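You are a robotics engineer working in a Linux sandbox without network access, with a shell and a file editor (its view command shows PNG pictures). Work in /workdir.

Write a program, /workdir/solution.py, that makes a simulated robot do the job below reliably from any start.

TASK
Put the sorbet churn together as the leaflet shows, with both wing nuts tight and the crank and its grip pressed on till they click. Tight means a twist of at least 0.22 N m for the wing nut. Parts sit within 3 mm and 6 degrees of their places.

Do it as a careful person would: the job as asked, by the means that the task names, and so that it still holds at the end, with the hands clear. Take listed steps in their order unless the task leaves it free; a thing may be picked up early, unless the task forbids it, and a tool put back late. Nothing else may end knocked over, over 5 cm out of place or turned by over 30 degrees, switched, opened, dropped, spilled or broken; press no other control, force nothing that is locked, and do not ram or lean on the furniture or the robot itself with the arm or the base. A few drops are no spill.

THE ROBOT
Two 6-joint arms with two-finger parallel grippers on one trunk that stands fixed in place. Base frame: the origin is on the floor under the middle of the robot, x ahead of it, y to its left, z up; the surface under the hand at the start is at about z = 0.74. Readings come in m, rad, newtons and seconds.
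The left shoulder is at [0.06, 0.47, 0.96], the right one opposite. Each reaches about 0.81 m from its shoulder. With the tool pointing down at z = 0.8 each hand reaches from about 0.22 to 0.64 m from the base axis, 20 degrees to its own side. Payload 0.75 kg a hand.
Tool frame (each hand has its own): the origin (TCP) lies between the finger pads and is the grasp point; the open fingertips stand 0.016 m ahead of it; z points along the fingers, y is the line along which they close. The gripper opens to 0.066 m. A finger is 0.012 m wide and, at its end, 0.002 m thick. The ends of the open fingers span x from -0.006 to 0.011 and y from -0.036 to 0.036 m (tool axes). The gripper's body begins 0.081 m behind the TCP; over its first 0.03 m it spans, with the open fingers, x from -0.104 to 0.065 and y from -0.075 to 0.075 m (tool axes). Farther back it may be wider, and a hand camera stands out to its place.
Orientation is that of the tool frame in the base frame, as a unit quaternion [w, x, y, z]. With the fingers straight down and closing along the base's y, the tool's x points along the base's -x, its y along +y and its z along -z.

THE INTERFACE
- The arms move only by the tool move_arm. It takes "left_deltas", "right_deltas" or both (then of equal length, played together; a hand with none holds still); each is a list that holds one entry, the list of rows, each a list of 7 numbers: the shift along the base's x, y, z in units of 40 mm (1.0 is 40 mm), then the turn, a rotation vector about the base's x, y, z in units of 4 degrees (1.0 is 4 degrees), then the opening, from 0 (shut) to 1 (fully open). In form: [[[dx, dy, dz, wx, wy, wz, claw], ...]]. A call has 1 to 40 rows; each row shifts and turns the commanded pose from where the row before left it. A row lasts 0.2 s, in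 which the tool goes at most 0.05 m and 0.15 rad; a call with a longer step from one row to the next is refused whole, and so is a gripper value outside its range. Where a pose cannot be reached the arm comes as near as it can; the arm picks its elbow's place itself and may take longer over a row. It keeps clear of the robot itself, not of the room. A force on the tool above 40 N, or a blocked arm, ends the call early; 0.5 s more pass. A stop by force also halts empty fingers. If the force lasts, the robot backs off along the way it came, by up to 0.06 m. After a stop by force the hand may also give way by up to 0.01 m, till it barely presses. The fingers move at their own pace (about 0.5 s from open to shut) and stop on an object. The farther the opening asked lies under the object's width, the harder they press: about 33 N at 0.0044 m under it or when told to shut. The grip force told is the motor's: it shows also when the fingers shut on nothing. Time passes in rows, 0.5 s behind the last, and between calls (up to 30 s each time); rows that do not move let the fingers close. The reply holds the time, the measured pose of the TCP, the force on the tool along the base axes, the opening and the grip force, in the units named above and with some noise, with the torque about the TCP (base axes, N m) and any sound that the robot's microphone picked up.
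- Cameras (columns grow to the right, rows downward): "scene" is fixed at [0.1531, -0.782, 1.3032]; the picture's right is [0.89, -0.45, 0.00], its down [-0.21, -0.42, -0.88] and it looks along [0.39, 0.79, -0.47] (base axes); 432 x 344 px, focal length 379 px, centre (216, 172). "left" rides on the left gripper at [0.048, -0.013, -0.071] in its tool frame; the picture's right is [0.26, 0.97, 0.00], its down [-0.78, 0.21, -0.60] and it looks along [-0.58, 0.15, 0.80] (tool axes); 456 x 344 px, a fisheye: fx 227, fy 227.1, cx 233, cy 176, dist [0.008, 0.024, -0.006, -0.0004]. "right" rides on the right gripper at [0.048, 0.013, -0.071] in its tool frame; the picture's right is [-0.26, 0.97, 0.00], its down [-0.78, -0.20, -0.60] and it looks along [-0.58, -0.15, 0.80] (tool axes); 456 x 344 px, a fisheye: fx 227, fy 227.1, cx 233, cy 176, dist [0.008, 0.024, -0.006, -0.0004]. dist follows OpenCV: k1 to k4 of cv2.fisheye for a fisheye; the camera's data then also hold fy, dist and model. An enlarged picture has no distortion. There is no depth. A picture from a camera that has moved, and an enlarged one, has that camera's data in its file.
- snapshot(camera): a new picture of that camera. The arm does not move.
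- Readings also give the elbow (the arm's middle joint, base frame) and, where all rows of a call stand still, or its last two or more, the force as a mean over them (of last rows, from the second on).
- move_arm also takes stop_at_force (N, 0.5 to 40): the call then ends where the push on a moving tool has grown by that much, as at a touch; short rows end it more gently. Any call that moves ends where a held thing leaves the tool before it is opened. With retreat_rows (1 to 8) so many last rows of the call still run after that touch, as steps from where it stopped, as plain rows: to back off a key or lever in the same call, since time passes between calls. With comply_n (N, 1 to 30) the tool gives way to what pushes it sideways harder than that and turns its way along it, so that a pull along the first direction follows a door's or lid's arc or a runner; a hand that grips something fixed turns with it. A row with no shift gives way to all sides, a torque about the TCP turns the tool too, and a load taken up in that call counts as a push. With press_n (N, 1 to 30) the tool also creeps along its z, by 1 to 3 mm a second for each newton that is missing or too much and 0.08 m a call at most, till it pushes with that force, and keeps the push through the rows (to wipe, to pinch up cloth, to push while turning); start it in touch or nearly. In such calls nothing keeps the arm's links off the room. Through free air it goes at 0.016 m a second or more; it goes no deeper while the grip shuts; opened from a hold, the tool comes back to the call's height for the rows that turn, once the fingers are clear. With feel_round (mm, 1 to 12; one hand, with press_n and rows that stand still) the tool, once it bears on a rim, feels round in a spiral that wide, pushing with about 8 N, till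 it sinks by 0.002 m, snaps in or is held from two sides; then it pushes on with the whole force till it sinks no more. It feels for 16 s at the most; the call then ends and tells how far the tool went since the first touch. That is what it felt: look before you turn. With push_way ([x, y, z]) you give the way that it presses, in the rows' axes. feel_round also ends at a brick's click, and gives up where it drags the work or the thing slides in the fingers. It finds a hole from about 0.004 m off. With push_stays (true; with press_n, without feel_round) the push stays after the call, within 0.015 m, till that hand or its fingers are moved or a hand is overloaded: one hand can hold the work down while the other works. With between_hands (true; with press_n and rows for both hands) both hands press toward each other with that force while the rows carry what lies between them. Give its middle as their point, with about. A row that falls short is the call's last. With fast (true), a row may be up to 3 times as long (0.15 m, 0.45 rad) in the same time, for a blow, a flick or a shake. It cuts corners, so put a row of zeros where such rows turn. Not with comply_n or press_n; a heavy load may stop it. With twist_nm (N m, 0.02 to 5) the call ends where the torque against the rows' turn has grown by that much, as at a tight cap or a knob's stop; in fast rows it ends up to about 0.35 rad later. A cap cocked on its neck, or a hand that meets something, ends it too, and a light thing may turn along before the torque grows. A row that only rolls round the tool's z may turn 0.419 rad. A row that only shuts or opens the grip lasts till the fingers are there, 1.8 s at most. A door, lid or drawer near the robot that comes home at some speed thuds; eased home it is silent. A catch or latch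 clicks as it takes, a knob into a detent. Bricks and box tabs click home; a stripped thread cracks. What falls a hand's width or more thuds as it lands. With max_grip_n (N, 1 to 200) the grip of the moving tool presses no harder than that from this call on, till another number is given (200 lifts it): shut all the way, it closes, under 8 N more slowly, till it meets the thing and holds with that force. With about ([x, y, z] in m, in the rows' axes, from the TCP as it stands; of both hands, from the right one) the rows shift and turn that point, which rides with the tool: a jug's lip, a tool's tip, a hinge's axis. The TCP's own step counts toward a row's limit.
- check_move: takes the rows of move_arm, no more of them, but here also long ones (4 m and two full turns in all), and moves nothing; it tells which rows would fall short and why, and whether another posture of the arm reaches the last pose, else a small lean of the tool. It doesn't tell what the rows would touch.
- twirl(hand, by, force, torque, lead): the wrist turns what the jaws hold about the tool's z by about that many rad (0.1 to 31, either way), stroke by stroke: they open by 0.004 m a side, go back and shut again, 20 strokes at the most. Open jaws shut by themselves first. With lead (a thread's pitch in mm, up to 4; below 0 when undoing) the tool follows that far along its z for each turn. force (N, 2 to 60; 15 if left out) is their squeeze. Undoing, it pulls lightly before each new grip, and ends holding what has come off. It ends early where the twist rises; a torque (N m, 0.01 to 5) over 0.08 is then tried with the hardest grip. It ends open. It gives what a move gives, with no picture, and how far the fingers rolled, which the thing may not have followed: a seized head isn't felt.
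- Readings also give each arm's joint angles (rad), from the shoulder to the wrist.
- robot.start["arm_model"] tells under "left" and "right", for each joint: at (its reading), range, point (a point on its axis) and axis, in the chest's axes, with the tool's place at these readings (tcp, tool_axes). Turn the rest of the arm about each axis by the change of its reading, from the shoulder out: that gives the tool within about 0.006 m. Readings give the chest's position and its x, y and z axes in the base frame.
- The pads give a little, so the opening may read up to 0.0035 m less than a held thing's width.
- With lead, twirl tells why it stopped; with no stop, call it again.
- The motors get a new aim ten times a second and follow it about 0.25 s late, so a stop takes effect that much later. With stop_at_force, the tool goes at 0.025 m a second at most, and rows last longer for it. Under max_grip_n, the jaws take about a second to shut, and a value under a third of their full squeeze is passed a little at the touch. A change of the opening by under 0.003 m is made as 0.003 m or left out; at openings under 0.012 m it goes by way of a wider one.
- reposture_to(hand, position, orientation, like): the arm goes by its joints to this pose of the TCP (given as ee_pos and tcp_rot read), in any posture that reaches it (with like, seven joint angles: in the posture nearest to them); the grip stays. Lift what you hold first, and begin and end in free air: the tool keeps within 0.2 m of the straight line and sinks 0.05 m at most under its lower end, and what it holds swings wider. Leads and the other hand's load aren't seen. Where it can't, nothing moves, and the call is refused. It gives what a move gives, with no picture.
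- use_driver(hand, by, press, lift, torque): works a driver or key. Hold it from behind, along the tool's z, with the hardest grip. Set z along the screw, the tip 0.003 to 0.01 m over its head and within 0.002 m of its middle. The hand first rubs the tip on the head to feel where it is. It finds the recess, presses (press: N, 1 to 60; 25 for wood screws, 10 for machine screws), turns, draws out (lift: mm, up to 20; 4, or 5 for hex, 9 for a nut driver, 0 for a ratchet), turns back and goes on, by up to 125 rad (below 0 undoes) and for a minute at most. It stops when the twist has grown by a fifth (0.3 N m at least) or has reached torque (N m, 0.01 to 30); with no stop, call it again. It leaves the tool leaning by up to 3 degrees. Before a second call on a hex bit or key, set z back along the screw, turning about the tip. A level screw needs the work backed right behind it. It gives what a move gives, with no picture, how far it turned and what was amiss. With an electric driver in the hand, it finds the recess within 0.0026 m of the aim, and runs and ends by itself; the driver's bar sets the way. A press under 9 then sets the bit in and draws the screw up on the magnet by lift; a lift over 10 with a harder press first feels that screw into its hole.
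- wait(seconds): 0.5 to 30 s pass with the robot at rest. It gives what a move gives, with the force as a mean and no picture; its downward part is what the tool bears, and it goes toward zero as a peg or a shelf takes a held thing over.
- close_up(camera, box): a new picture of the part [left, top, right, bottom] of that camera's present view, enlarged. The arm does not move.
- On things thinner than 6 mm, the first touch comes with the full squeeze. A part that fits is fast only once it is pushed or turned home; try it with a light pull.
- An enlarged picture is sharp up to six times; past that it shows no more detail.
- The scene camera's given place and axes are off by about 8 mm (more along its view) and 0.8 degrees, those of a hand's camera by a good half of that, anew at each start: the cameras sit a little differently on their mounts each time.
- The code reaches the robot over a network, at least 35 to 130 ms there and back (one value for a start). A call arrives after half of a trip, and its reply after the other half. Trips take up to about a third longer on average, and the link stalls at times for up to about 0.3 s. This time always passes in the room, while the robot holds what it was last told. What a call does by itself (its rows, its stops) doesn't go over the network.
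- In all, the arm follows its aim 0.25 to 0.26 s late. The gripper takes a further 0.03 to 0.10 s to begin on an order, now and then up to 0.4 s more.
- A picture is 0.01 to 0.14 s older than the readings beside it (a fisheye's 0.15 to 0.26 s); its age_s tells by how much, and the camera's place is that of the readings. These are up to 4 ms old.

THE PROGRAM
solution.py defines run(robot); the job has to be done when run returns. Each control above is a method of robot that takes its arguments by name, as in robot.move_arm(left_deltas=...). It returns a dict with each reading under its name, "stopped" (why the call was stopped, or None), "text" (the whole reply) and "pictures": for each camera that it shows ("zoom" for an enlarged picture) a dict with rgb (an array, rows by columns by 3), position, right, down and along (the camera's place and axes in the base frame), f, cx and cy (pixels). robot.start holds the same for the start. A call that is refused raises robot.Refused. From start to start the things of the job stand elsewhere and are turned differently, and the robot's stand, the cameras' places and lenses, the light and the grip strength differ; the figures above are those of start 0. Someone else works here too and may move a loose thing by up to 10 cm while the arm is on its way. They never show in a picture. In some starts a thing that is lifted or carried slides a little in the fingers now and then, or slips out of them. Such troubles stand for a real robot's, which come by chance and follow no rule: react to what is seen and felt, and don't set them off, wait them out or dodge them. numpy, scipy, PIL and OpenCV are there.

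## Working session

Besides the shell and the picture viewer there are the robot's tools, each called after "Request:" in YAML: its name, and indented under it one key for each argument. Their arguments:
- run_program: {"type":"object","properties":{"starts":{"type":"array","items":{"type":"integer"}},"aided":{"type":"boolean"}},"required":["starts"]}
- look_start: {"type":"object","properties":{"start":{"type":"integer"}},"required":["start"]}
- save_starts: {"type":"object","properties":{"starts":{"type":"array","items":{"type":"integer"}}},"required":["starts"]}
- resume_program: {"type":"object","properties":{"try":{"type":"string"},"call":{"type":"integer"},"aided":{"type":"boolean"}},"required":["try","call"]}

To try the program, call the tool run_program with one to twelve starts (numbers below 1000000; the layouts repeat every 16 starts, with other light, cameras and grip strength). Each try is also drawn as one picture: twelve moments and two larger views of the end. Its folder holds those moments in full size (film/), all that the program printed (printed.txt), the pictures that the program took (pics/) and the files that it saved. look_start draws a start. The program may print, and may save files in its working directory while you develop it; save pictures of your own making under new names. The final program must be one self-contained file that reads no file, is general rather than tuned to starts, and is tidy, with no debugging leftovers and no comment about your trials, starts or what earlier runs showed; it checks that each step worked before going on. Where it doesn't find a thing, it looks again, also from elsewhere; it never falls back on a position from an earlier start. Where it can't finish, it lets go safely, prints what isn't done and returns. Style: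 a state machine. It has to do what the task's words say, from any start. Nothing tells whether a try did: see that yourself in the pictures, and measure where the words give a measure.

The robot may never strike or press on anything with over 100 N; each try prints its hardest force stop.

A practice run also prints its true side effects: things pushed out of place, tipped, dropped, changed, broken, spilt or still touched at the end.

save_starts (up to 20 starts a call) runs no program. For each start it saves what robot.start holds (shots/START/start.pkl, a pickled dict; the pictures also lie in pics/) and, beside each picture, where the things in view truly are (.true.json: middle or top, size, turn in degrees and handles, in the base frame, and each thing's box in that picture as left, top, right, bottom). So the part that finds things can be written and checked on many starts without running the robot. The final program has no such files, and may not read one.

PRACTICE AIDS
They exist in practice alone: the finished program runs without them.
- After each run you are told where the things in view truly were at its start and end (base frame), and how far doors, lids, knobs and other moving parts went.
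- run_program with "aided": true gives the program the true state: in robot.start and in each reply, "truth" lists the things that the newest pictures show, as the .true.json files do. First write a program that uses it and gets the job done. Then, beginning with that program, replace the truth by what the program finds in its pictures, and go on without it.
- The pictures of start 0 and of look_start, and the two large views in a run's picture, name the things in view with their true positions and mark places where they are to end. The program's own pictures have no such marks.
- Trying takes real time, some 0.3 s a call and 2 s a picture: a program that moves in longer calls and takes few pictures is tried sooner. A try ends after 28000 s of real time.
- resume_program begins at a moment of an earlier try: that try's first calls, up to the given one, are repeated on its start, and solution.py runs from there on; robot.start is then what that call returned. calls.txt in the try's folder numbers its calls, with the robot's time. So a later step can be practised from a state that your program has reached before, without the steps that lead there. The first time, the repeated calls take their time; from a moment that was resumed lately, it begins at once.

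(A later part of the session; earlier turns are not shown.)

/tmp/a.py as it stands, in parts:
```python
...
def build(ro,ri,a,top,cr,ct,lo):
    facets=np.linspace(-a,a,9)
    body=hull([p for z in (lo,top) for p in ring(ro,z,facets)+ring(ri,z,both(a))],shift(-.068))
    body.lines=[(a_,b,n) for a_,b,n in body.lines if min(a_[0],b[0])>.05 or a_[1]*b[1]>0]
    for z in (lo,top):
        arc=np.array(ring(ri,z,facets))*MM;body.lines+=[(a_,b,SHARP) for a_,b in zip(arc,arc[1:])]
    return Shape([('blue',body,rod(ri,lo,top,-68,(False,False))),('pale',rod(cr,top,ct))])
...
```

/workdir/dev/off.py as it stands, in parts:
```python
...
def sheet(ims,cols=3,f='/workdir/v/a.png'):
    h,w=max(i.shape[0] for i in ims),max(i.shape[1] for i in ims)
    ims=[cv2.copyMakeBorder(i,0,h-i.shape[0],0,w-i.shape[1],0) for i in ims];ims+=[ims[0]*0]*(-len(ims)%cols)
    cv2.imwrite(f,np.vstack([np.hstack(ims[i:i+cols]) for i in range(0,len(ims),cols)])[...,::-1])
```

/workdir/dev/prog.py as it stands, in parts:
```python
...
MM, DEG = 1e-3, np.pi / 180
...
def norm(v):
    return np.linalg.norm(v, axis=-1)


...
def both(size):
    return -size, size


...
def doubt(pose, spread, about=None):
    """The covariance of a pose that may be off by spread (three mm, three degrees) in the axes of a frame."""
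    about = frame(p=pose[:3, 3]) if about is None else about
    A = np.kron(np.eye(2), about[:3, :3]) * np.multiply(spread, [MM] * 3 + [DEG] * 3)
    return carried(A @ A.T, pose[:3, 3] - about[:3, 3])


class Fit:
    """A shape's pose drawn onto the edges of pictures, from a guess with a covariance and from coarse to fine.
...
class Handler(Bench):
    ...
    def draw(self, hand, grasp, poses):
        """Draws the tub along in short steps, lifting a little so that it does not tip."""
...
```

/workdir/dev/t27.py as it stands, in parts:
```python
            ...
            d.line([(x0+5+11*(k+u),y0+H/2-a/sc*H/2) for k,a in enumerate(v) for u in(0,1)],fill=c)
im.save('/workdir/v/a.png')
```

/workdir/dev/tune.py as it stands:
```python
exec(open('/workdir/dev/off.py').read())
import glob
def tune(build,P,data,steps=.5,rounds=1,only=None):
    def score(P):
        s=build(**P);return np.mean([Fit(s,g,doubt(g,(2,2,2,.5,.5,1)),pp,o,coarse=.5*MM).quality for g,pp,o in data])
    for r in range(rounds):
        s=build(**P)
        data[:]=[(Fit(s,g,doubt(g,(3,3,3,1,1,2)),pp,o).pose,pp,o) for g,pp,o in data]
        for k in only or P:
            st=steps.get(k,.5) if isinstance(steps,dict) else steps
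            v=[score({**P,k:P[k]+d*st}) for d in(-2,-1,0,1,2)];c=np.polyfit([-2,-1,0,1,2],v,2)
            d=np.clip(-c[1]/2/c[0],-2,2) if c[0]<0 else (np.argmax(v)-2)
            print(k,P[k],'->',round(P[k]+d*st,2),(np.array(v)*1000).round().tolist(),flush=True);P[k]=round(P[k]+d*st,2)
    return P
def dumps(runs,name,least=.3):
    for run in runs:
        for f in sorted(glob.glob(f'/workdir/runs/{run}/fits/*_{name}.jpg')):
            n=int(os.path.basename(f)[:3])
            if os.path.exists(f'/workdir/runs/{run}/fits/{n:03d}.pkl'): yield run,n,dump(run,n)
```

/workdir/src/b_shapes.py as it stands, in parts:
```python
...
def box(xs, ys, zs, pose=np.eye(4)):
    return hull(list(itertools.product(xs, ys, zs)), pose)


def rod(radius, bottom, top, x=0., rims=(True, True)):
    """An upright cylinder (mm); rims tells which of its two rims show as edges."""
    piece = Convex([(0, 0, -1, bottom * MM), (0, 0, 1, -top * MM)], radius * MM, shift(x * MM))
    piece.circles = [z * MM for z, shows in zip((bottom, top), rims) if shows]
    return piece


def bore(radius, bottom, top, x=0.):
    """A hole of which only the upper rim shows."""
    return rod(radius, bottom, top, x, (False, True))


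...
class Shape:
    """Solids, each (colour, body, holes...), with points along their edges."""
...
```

```bash
cd /workdir; cat > dev/lg.sh <<'EOF'
# lg.sh run from-pattern [to]  : log without calls (with 'to': with calls)
f=$(ls -d /workdir/runs/$1* | head -1)/log.txt
if [ -z "$3" ]; then sed -n "/$2/,\$p" $f | grep -v '^#\|== choose\|== draw_tub\|^ *miss'; else sed -n "/$2/,/$3/p" $f; fi | sed 's/ want.*//; s/ sd\[[^]]*\]//; s/  */ /g; s/\[ /[/g; s/ \]/]/g; s/ cpu[0-9]*//; s/ move / /; s/-0\. /0 /g; s/\. / /g; s/\.\]/]/g; s/, / /g' | awk '/^ miss/{printf "%s",$0;next}{printf "\n%s",$0}END{print ""}' | cut -c1-${W:-190}
EOF
sh dev/lg.sh 023_start2 '== insert' 'Traceback'
```

```text
== insert #449
#450 t571 l n25 d[-71.3 -464.1 127.1] p[373.9 -82.7 1073.3] F[-8.5 14.2 -4.5] gap13.0 
#451 t573 l {'max_grip_n': 18} n5 d[0 0 0] p[375.6 -82.3 1073.4] F[-6.3 10.7 -3.4] gap13.2 
#452 t574 l {'max_grip_n': 12} n5 d[0 0 0] p[375.7 -82.6 1073.9] F[-7.4 10.5 -3.7] gap13.5 
#453 t576 l {'max_grip_n': 8} n5 d[0 0 0] p[375.7 -82.7 1073.9] F[-3.9 6.8 -2.1] gap13.5 
#454 t578 l {'max_grip_n': 6} n5 d[0 0 0] p[375.6 -82.7 1073.9] F[-3.6 6.4 -1.5] gap13.5 
#455 t579 l {'max_grip_n': 4} n5 d[0 0 0] p[375.6 -82.9 1074] F[-5.1 6.5 -2.3] gap13.5 
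#456 t581 l {'max_grip_n': 200} n5 d[0 0 0] p[375.7 -83 1074.1] F[-4.6 6.9 -2.2] gap13.0 
 fit18 #458 dasher q0.13 n147 d[-0.4 2.5 -0.8 0.2 -0.1 -0.4] at[377.9 -93.1 890.8] y-151.0
 fit19 #458 dasher q0.09 n269 d[7.4 1.5 1.3 0.9 -2.1 -1.4] at[351.5 -1.3 922.3] y-153.7
 fit20 #458 dasher q0.07 n159 d[3.3 0.3 1.4 0.6 -0.7 -1] at[351.9 -14.5 914.6] y-152.9
 fit21 #458 dasher q0.10 n185 d[-8.1 -4.6 0.9 -0.7 2 2.1] at[345.1 -32 907.5] y-149.4
 fit22 #458 dasher q0.11 n224 d[14.4 5.4 1.5 2.4 -4.3 -1] at[372.4 -35 902.5] y-152.2
 fit23 #458 dasher q0.11 n224 d[7.6 6.3 1.4 2 -2.3 -1.3] at[370.6 -47.6 898.2] y-152.3
 fit24 #458 dasher q0.11 n213 d[-1.6 14.6 2.5 4.8 0.7 -1.9] at[366.4 -53 896.2] y-152.9
 fit25 #458 dasher q0.13 n156 d[0.8 -4.1 -0.9 -2.3 -0.6 -0.4] at[373.9 -85.7 891] y-151.1
 fit26 #458 dasher q0.13 n147 d[-0.4 2.5 -0.8 0.2 -0.1 -0.4] at[377.9 -93.1 890.8] y-151.0
 fit27 #458 dasher q0.13 n113 d[1 -3.4 -0.1 -1.6 -0.6 -0.4] at[384.4 -113 892.4] y-151.1
 fit28 #458 dasher q0.36 n107 d[-5.8 -20.2 2.9 -7.6 2.2 3.6] at[382.7 -143.7 897.5] y-147.6
 fit29 #458 dasher q0.48 n83 d[-2.4 -5.1 -2 -2.2 0.4 0.2] at[391.1 -142.2 896.1] y-150.8
 fit30 #458 dasher q0.43 n109 d[2.1 -10 2.6 -3.4 -0.9 -0.3] at[400.5 -160.5 905.4] y-151.6
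 fit31 #458 dasher q0.39 n198 d[0.8 -2.6 0.1 -1.4 1.9 4.6] at[403.9 -166 908.8] y-146.9
 fit32 #458 dasher q0.27 n326 d[-1.3 6.3 -4 2.6 1.2 0.7] at[406.3 -169.4 911.8] y-150.9
 fit33 #458 dasher q0.28 n344 d[-4.9 18.3 -12.3 7.3 2.6 1.1] at[407 -169.2 911.8] y-150.5
#459 t590 l n35 d[-3.5 3 28.1] p[377 -83.1 1089.6] F[8.8 -16.0 2.2] gap13.0 
#460 t592 l {'max_grip_n': 18} n5 d[0 0 0] p[376.5 -83.2 1089.6] F[5.2 -8.8 -2.6] gap13.2 
#461 t594 l {'max_grip_n': 12} n5 d[0 0 0] p[376.9 -82.9 1089.9] F[7.7 -11.0 -0.2] gap13.2 
#462 t595 l {'max_grip_n': 8} n5 d[0 0 0] p[375.9 -83.6 1090.4] F[5.5 -10.4 -0.4] gap13.5 
#463 t597 l {'max_grip_n': 6} n5 d[0 0 0] p[376.3 -83.5 1091.1] F[7.2 -11.8 -0.3] gap13.5 
#464 t598 l {'max_grip_n': 4} n5 d[0 0 0] p[374.4 -83.8 1090.9] F[2.6 -5.7 -3.7] gap13.5 
#465 t600 l {'max_grip_n': 200} n5 d[0 0 0] p[374.5 -83.9 1091.4] F[7.9 -16.2 1.3] gap13.0 
 fit34 #467 dasher q0.34 n468 d[-2.1 -7.3 -5 -2.3 0.5 1.4] at[375.9 -100.9 903.8] y43.3
 fit35 #467 dasher q0.15 n315 d[-6.1 -1.1 -4.6 1.5 1.2 -2.6] at[425.5 -179.4 935] y38.4
 fit36 #467 dasher q0.14 n343 d[-1.9 -1.3 -3.1 0.7 0.2 -1.1] at[422.8 -168.8 928.5] y40.1
 fit37 #467 dasher q0.13 n366 d[-2.9 -2.9 -1.8 -0.2 -0.3 -2.7] at[414.5 -158.9 922.8] y38.8
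 fit38 #467 dasher q0.15 n364 d[2.7 -0.9 -1.7 -0.5 -0.8 0.5] at[412.5 -145 917.2] y42.2
 fit39 #467 dasher q0.17 n340 d[5.7 -4.3 -1 -1.8 -1.8 1] at[407.8 -136.1 913.4] y42.8
 fit40 #467 dasher q0.16 n300 d[-2.5 8.8 2.1 3 1.4 2.9] at[391.7 -110.4 913.3] y44.9
 fit41 #467 dasher q0.25 n254 d[-9.4 6 0.8 1.7 2.5 -1.1] at[376.7 -100.4 910.2] y40.9
 fit42 #467 dasher q0.34 n468 d[-2.1 -7.3 -5 -2.3 0.5 1.4] at[375.9 -100.9 903.8] y43.3
 fit43 #467 dasher q0.32 n466 d[8.2 -22 -6.5 -7.3 -3 1.9] at[378.2 -102.7 903.1] y43.7
 fit44 #467 dasher q0.13 n411 d[-4.8 5.5 4.1 2.2 1.1 0.8] at[357.1 -62.4 915.7] y42.3
 fit45 #467 dasher q0.16 n384 d[12.2 -13.7 -9.6 -4 -3.5 -1.2] at[366.3 -69 905.4] y40.4
 fit46 #467 dasher q0.20 n338 d[13.9 -22.3 -13.7 -7.9 -3.9 -3.4] at[360.3 -65.4 906] y38.0
 fit47 #467 dasher q0.19 n305 d[-6.9 -0.3 5.5 0.5 2.1 0.4] at[332 -31.5 931.1] y40.9
 fit48 #467 dasher q0.21 n269 d[-9 1.7 7.8 1.2 3.4 -0.2] at[322.9 -18.1 940.5] y39.7
 fit49 #467 dasher q0.14 n207 d[-8.6 19.4 15.2 7.4 5 -3.1] at[316.5 10.5 956.1] y35.5
#468 t604 l n8 d[10.9 -3.5 -1.6] p[383.5 -84 1101] F[-12.2 12.5 -5.6] gap13.0 
 fit50 #469 tub q0.57 n304 d[0.4 -5.3 0.6 0.1 0 0] at[377.3 -102.1 740.4] y148.6
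 fit51 #471 tub q0.51 n76 d[0.8 -0.8 -2.9 0.1 0.2 -0.3] at[377.7 -97.5 736.9] y148.4
 fit52 #471 dasher q0.38 n634 d[2.3 -5 -0.2 -2.1 -1 0.8] at[378.5 -101.4 909.8] y14.6
#472 t607 l n1 d[-5.6 -4.6 -8.3] p[379.9 -86.6 1093.9] F[-12.0 13.7 -6.4] gap13.0  miss[0.9 -0.7 -0.3 -0.1 -0.3 -0.2]
#473 t608 l n1 d[2.3 0.1 0.1] p[380.7 -88.5 1092.9] F[-12.4 13.6 -5.9] gap13.0  miss[0.2 1.2 0.8 0 -0.1 0.3]
#474 t608 l n1 d[-1.3 4.9 12.4] p[382 -87.7 1092.2] F[2.2 -4.3 -4.8] gap13.0  miss[-1.2 0.4 1.4 -0.4 -0.2 -0.2]
 fit53 #475 tub q0.56 n313 d[0.3 -5.2 0.9 0.1 0 0] at[377.2 -101.9 740.6] y148.7
 fit54 #477 tub q0.51 n104 d[-1.3 0.8 -0.3 0 0.1 0.1] at[375.5 -95.9 739.4] y148.7
 fit55 #477 dasher q0.36 n872 d[1 -1.3 0.5 -0.7 -0.1 -1] at[379.3 -97 900.8] y12.7
#478 t611 l n1 d[-3.5 -1.5 -4.1] p[379.9 -88.3 1087.9] F[15.9 -18.0 2.6] gap13.0  miss[0.4 0.3 0.5 0.2 0.1 0.4]
#479 t612 l n1 d[0.8 -0.2 3.3] p[380.6 -88 1087.4] F[8.2 -9.5 -3.6] gap13.0  miss[-0.3 -0.1 1 -0.3 -0.1 -0.6]
#480 t613 l n1 d[2 1.2 0.5] p[380.9 -87.8 1089.3] F[1.6 -4.0 -6.4] gap13.0  miss[-0.6 -0.2 -0.9 0.3 0.1 -0]
#481 t613 l n1 d[-2.8 -2.7 -6.5] p[379.8 -87.5 1089.7] F[1.1 -1.2 -4.3] gap13.0  miss[0.5 -0.5 -1.3 0.1 0 0.3]
 fit56 #482 tub q0.54 n314 d[0.5 -5.3 0.8 0.1 0 0.1] at[377.3 -102 740.6] y148.7
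 fit57 #484 tub q0.51 n127 d[-2.4 1.9 0.9 0.1 0.2 0] at[374.4 -94.8 740.6] y148.6
 fit58 #484 dasher q0.34 n876 d[0.3 1.9 -0.3 0.7 -0.1 0.6] at[377.4 -94.4 897.7] y13.8
#485 t616 l n1 d[4.1 2 -6.8] p[381.3 -86.7 1089.6] F[7.2 -8.7 2.9] gap13.0  miss[-1.6 -0.8 -0.8 -0.2 0.1 -0.1]
#486 t617 l n1 d[-5.2 -2.2 2.5] p[378 -88.9 1089.5] F[10.0 -11.3 2.7] gap13.0  miss[1.8 1.4 -0.7 0.1 -0.2 0.1]
#487 t618 l n1 d[5.1 3.9 1.1] p[383 -85.9 1087] F[7.1 -10.4 -0.2] gap13.0  miss[-3.2 -1.6 1.8 0.1 0.3 -0]
#488 t618 l n1 d[-6.7 -3.3 8.9] p[377.1 -88.5 1086] F[2.1 -3.2 -6.9] gap13.0  miss[2.7 1 2.8 -0.3 -0.5 -0.1]
#489 t619 l n1 d[6.6 1.2 7] p[381.7 -88.3 1098.4] F[-2.4 1.9 -7.0] gap13.0  miss[-2 0.8 -9.6 0.8 0.8 -0]
#490 t621 l n5 d[-4 -1.6 -42.6] p[379.3 -87.4 1064.5] F[8.1 -10.5 2.9] gap13.0  miss[1 -0.1 1.2 0.2 0 0.2]
#491 t622 l n1 d[2 -0.9 -25.7] p[379.3 -87.4 1048] F[1.4 -0.7 4.0] gap13.0  miss[1.3 0 0.7 0 -0.1 -0.1]
#492 t623 l n5 d[3.6 2 -39.5] p[381.2 -85.3 1010.7] F[0.6 -0.3 4.1] gap13.0  miss[0.1 -2 -2.1 0.2 -0.2 0.4]
#493 t625 l n5 d[-3.1 -3.3 -32.4] p[379.7 -87.2 977.6] F[2.0 -0.7 4.0] gap13.0  miss[2.1 0 0.7 0 0.3 -0.1]
#494 t626 l n1 d[5.5 2.1 -10.3] p[381.9 -86.5 967] F[1.7 -0.8 3.7] gap13.0  miss[0.1 -0.7 0.3 -0.2 0.1 -0.1]
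#495 t626 l n1 d[0.2 -0.5 -8.7] p[381.9 -86 959.8] F[0.0 -1.1 4.2] gap13.0  miss[0.2 -1.2 -1.5 0 -0.1 -0.1]
#496 t628 l n1 d[-1.9 -2.2 -8.6] p[382.1 -87.9 954.3] F[-0.1 0.8 5.6] gap13.0  miss[0.2 0.8 -3.1 0.3 0 -0.4]
== let_go #496
#497 t628 l n1 d[0 0 0] p[381.9 -88.1 952.7] F[-1.1 1.0 3.6] gap29.0 
#498 t630 l n6 d[-0.6 47.8 48.8] p[382.3 -43 985.1] F[9.9 -12.8 -2.9] gap29.0  miss[-2.8 0.7 -2.1 0.1 -0.1 -0]
#499 t631 l n1 d[0 0 0] p[381.4 -42.5 984.6] F[11.0 -12.2 -2.0] gap66.0 
 fit59 #500 tub q0.55 n321 d[0.3 -5.6 1.1 0.2 0 0] at[377.2 -102.3 740.9] y148.6
 fit60 #502 tub q0.59 n192 d[-2.4 1.1 0.1 -0.1 0.4 0] at[374.5 -95.6 739.8] y148.6
 fit61 #502 dasher q0.40 n324 d[1.6 -0.2 0.3 -0.7 -0.3 -0.7] at[379.2 -98.3 763.1] y13.2
== choose #502
== pick lid right cost0.3 lean5/5 [561.8 -178.8]->[377.3 -96.2] #502
#503 t639 l n28 d[-181.1 716.1 149.1] p[203.3 675.7 1151.5] F[4.5 5.9 3.7] gap66.0 
#504 t642 r n13 d[212.3 192 -273.1] p[549.9 -184.1 818.1] F[-16.1 -9.3 1.2] gap46.0 
 fit62 #506 lid q0.03 n411 d[-3.3 -4.2 -0.6 0 0 0] at[558.5 -183 738.3] y-0.0
== recover #506
#507 t646 r n8 d[-30.8 -83.1 205.5] p[525.7 -264.1 1011.6] F[1.3 0.2 -6.5] gap46.0 
#510 t649 r n2 d[17 -1.4 -43.2] p[541.4 -267.4 987] F[3.1 0.5 5.3] gap46.0 
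#513 t651 r n2 d[-13.5 11.7 39.5] p[529.6 -252.9 1008.6] F[10.0 4.1 -1.4] gap46.0 
#516 t654 r n6 d[24.8 97.8 -92.9] p[554.6 -158 932.6] F[4.4 1.7 5.3] gap46.0 
 fit63 #518 lid q0.63 n432 d[0.6 0.6 -1.7 -0.1 0.1 -0] at[604.8 -101.7 738.3] y-0.0
 fit64 #518 lid q0.20 n269 d[2.9 0 -1.2 -0.1 0.1 -0.1] at[599.2 -106.3 768.8] y179.9
== choose #518
== pick lid right cost2.7 lean35/35 [604.8 -101.7]->[377.3 -96.2] #518
#519 t659 r n13 d[43.9 14.2 -112.5] p[593.8 -141.2 818.3] F[2.9 1.7 3.7] gap46.0 
 fit65 #521 lid q0.70 n423 d[-1 -0.4 -1.2 0.1 0 -0] at[603.9 -102.1 737.1] y-0.0
#522 t661 r n2 d[9.3 21.5 -20.6] p[599.9 -123.1 791.8] F[-16.1 -8.3 3.5] gap46.0  miss[2.2 -0.4 1.9 0.1 -0.2 -0.5]
#523 t662 r n1 d[4.7 8.9 -12.2] p[607 -115.8 780.1] F[-19.2 -9.7 4.5] gap46.0  miss[-2.2 1.7 -0.2 0 0.1 0.5]
#524 t663 r n1 d[-2.3 6 -7.1] p[606.5 -110.1 773.8] F[-20.0 -9.0 4.0] gap46.0  miss[-0.4 0.4 -0.4 -0.1 0.2 0.1]
#525 t664 r n1 d[0 0 0] p[606 -109.6 773.8] F[-19.6 -8.7 4.7] gap28.3 
#526 t666 r n6 d[4.2 2.3 78.3] p[606.4 -108.6 826.4] F[1.5 1.7 -9.0] gap28.0  miss[-1.1 -0.9 2.4 0.2 -0.1 0.1]
 fit66 #528 lid q0.65 n292 d[-0.1 1.4 -0.9 -1 0.1 0] at[604.7 -99.8 789.2] y0.0
== insert #528
#529 t671 l n19 d[147.5 -509.7 -23.6] p[349.6 166.8 1128.4] F[-0.6 1.3 2.6] gap66.0 
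#530 t675 r n14 d[-232.9 2.7 178.7] p[382.7 -101 1026.5] F[12.9 8.6 0.9] gap28.0 
 fit67 #532 dasher q0.38 n53 d[1 -3.1 -1.5 -0.1 -0.1 -0] at[380.1 -101.5 761.6] y13.2
 fit68 #534 dasher q0.40 n168 d[0.4 -1 -0.1 0 0 -0.2] at[379.6 -99.4 763] y13.0
 fit69 #534 lid q0.61 n531 d[-0.8 2.2 0.2 0 0.2 0] at[381.5 -89.8 991.6] y13.5
#535 t679 r n2 d[-1.3 -6 -24.2] p[378.2 -105.5 1006.4] F[8.9 7.7 0.1] gap28.0  miss[0.7 -0.1 -1.9 0 0.2 -0.4]
 fit70 #537 dasher q0.27 n78 d[-0.7 -0.5 -0.4 0 0 -0] at[378.4 -98.8 762.7] y13.2
 fit71 #538 dasher q0.29 n122 d[-0.1 0.4 0.5 0 0 -0] at[379 -97.9 763.6] y13.2
== recover #538
Traceback (most recent call last):
```

```bash
cd /workdir; d=runs/023_start2/fits; python3 - <<'EOF'
import cv2,numpy as np,glob
def m(run,ns,cols=4,out='v/a.png'):
    ims=[]
    for n in ns:
        im=cv2.imread(glob.glob(f'runs/{run}/fits/{n:03d}_*.jpg')[0])
        for k in range(0,im.shape[1],456): ims.append(cv2.putText(im[:,k:k+456].copy(),str(n),(3,14),0,.5,(0,255,255)))
    ims+=[ims[0]*0]*(-len(ims)%cols)
    cv2.imwrite(out,np.vstack([np.hstack(ims[i:i+cols]) for i in range(0,len(ims),cols)]))
m('023_start2',[29,34,58,69,70,71])
EOF
cat > dev/m.py <<'EOF'
import cv2,numpy as np,glob,sys
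ims=[];run=sys.argv[1]
for n in map(int,sys.argv[2:]):
    im=cv2.imread(glob.glob(f'/workdir/runs/{run}*/fits/{n:03d}_*.jpg')[0])
    for k in range(0,im.shape[1],456): ims.append(cv2.putText(im[:,k:k+456].copy(),str(n),(3,14),0,.5,(0,255,255)))
cols=min(len(ims),3 if len(ims) in(5,6,9) else 4);ims+=[ims[0]*0]*(-len(ims)%cols)
cv2.imwrite('/workdir/v/a.png',np.vstack([np.hstack(ims[i:i+cols]) for i in range(0,len(ims),cols)]))
EOF
```

```text
(no output)
```

View /workdir/v/a.png

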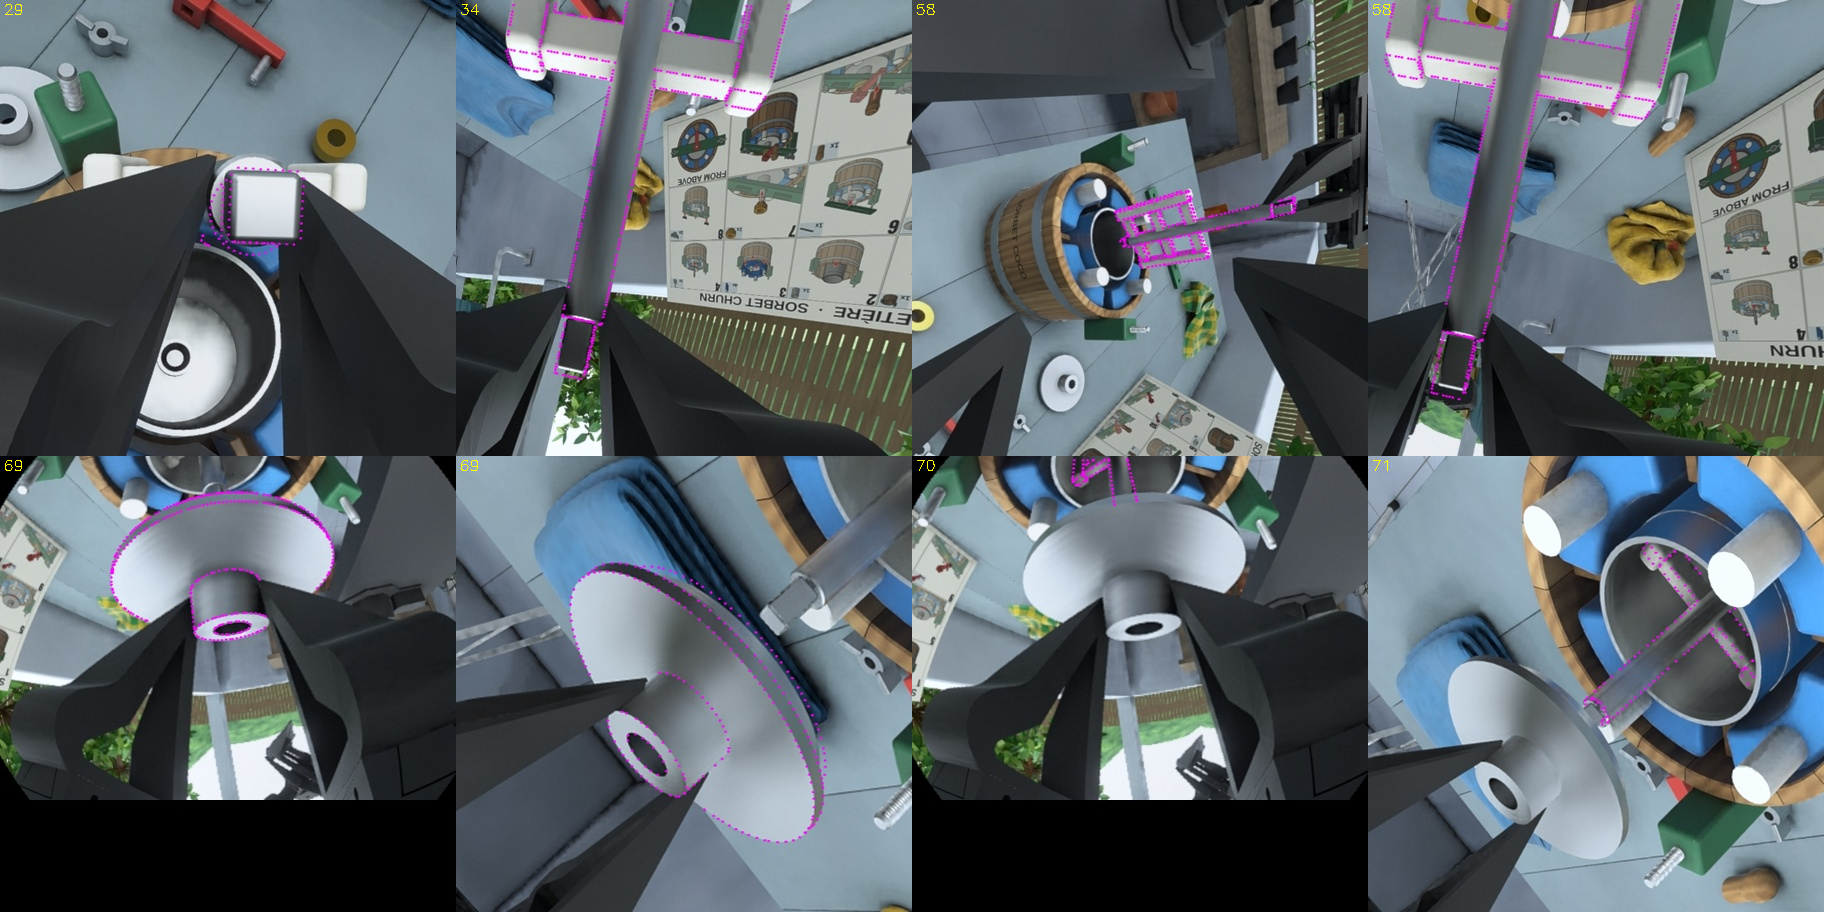

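```bash
cd /workdir; cat > dev/t30.py <<'EOF'
exec(open('/workdir/dev/tune.py').read())
def dasher(rf=4.5,zf=8,r=6.5,zs=180,sq=4.6,top=198,bi=29.2,bo=39.4,bt=3,b0=12.5,b1=105,ct=3,ch=5.5,c0=22,c1=60,c2=98):
    return Shape([('metal', rod(rf, 0, zf)), ('metal', rod(r, zf, zs)), ('metal', box(both(sq), both(sq), (zs, top)))]
                 + [('pale', box((k * bi, k * bo), both(bt), (b0, b1))) for k in both(1)]
                 + [('pale', box(both(bi), both(ct), (z - ch, z + ch))) for z in (c0,c1,c2)])
def lid(rp=41,zp=8,ro=47,zt=12,rh=15,top=30,ri=7.4):
    return Shape([('metal', rod(rp, 0, zp, rims=(True, False)), rod(ri, 0, top, rims=(True, False))),
                  ('metal', rod(ro, zp, zt), rod(ri, 0, top, rims=(False, False))),
                  ('metal', rod(rh, zt, top), bore(ri, 0, top))])
import inspect
def go(build,name,runs,least,most=10,rounds=2,only=None,steps=.5):
    P={k:v.default for k,v in inspect.signature(build).parameters.items()};data=[];s=build()
    for run,n,(nm,g,cov,pose,pics,oth) in dumps(runs,name):
        for p in pics: p.slack=doubt(p.pose,(1,1,1,.2,.2,.2))
        f=Fit(s,pose,doubt(pose,(1,1,1,1,1,1)),pics,oth,coarse=.5*MM)
        if f.quality>least and f.count>200 and all(norm((pose-d[0])[:3,3])>1e-3 or norm(pics[0].eye-d[1][0].eye)>.02 for d in data): data.append((pose,pics,oth))
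    data=data[-most:];print(len(data),'views')
    P=tune(build,P,data,steps,rounds,only);print(P)
    sheet([draw(d[1][-1],[(build(**P),d[0])],1,d[2]) for d in data[:8]],4)
if __name__=='__main__':
    runs=['013_start0','013_start2','019_start2','020_start2','021_start2','023_start2']
    if sys.argv[1]=='dasher': go(dasher,'dasher',runs,.33,only='r sq top zs bi bo bt b0 b1 ct ch c0 c1 c2'.split())
    else: go(lid,'lid',runs,.45,only='rp zp ro rh top ri'.split())
EOF
(timeout 500 python3 dev/t30.py lid > /tmp/l.txt &) ; timeout 550 python3 dev/t30.py dasher | tail -15; tail -8 /tmp/l.txt
```

```text
r 6.83 -> 6.82 [423.0, 441.0, 466.0, 452.0, 415.0]
sq 4.21 -> 4.25 [446.0, 455.0, 467.0, 459.0, 448.0]
top 197.0 -> 196.33 [467.0, 465.0, 466.0, 465.0, 461.0]
zs 180.63 -> 180.59 [461.0, 464.0, 465.0, 463.0, 461.0]
bi 29.2 -> 29.46 [452.0, 459.0, 465.0, 458.0, 461.0]
bo 39.84 -> 39.83 [452.0, 460.0, 463.0, 461.0, 451.0]
bt 4.0 -> 5.0 [462.0, 459.0, 463.0, 464.0, 466.0]
b0 12.71 -> 13.71 [465.0, 464.0, 466.0, 467.0, 466.0]
b1 104.0 -> 103.92 [466.0, 467.0, 466.0, 468.0, 465.0]
ct 3.94 -> 3.68 [461.0, 465.0, 466.0, 461.0, 446.0]
ch 5.6 -> 5.7 [447.0, 457.0, 459.0, 462.0, 450.0]
c0 21.22 -> 21.18 [460.0, 460.0, 461.0, 460.0, 460.0]
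c1 59.99 -> 60.07 [456.0, 461.0, 461.0, 459.0, 458.0]
c2 98.16 -> 98.42 [447.0, 460.0, 460.0, 465.0, 458.0]
{'rf': 4.5, 'zf': 8, 'r': np.float64(6.82), 'zs': np.float64(180.59), 'sq': np.float64(4.25), 'top': np.float64(196.33), 'bi': np.float64(29.46), 'bo': np.float64(39.83), 'bt': np.float64(5.0), 'b0': np.float64(13.71), 'b1': np.float64(103.92), 'ct': np.float64(3.68), 'ch': np.float64(5.7), 'c0': np.float64(21.18), 'c1': np.float64(60.07), 'c2': np.float64(98.42)}
ri 7.4 -> 7.41 [591.0, 603.0, 627.0, 621.0, 583.0]
rp 40.53 -> 39.53 [630.0, 628.0, 627.0, 627.0, 625.0]
zp 8.07 -> 8.09 [604.0, 623.0, 630.0, 622.0, 607.0]
ro 47.11 -> 47.1 [601.0, 622.0, 630.0, 621.0, 600.0]
rh 14.99 -> 14.98 [526.0, 586.0, 630.0, 589.0, 521.0]
top 30.03 -> 30.03 [590.0, 619.0, 630.0, 619.0, 591.0]
ri 7.41 -> 7.41 [594.0, 607.0, 630.0, 624.0, 586.0]
{'rp': np.float64(39.53), 'zp': np.float64(8.09), 'ro': np.float64(47.1), 'zt': 12, 'rh': np.float64(14.98), 'top': np.float64(30.03), 'ri': np.float64(7.41)}
```

View /workdir/v/a.png

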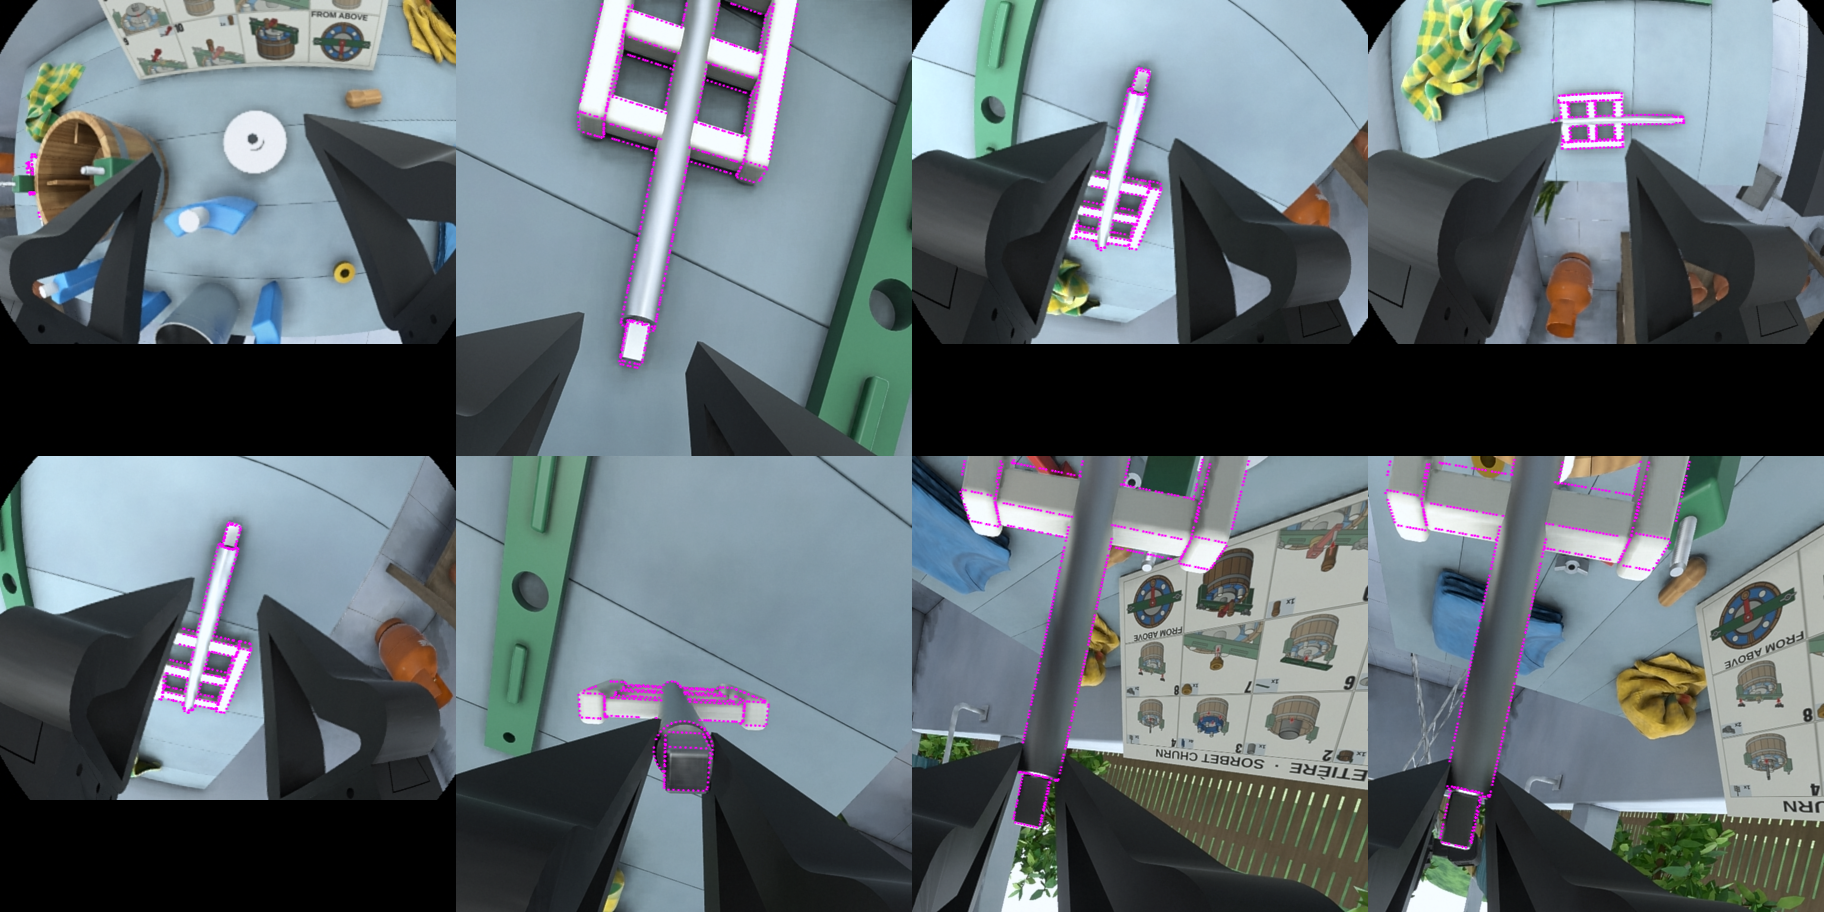

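```bash
cd /workdir; sed -i 's/def dasher(.*/def dasher(rf=4.5,zf=8,r=6.85,zs=180.5,sq=4.25,top=197.5,bi=29.5,bo=39.8,bt=6,b0=13.5,b1=104,ct=4,ch=5.7,c0=21.5,c1=60,c2=98.4):/' dev/t30.py; timeout 550 python3 dev/t30.py dasher | tail -15 | cut -c1-400
```

```text
r 6.87 -> 6.81 [428.0, 453.0, 486.0, 453.0, 412.0]
sq 4.07 -> 3.98 [461.0, 479.0, 485.0, 475.0, 450.0]
top 196.86 -> 196.39 [484.0, 485.0, 484.0, 481.0, 477.0]
zs 180.84 -> 180.57 [482.0, 483.0, 485.0, 483.0, 474.0]
bi 30.0 -> 29.41 [484.0, 476.0, 486.0, 474.0, 464.0]
bo 39.14 -> 39.0 [463.0, 474.0, 475.0, 469.0, 453.0]
bt 5.89 -> 6.03 [467.0, 479.0, 475.0, 479.0, 473.0]
b0 12.5 -> 12.68 [473.0, 478.0, 474.0, 476.0, 475.0]
b1 105.0 -> 106.0 [479.0, 481.0, 475.0, 488.0, 489.0]
ct 3.0 -> 3.3 [442.0, 459.0, 489.0, 473.0, 472.0]
ch 5.85 -> 5.57 [473.0, 476.0, 484.0, 469.0, 452.0]
c0 20.73 -> 20.63 [480.0, 481.0, 481.0, 480.0, 480.0]
c1 59.42 -> 59.15 [481.0, 482.0, 482.0, 482.0, 480.0]
c2 98.53 -> 99.07 [461.0, 470.0, 482.0, 487.0, 481.0]
{'rf': 4.5, 'zf': 8, 'r': np.float64(6.81), 'zs': np.float64(180.57), 'sq': np.float64(3.98), 'top': np.float64(196.39), 'bi': np.float64(29.41), 'bo': np.float64(39.0), 'bt': np.float64(6.03), 'b0': np.float64(12.68), 'b1': np.float64(106.0), 'ct': np.float64(3.3), 'ch': np.float64(5.57), 'c0': np.float64(20.63), 'c1': np.float64(59.15), 'c2': np.float64(99.07)}
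```

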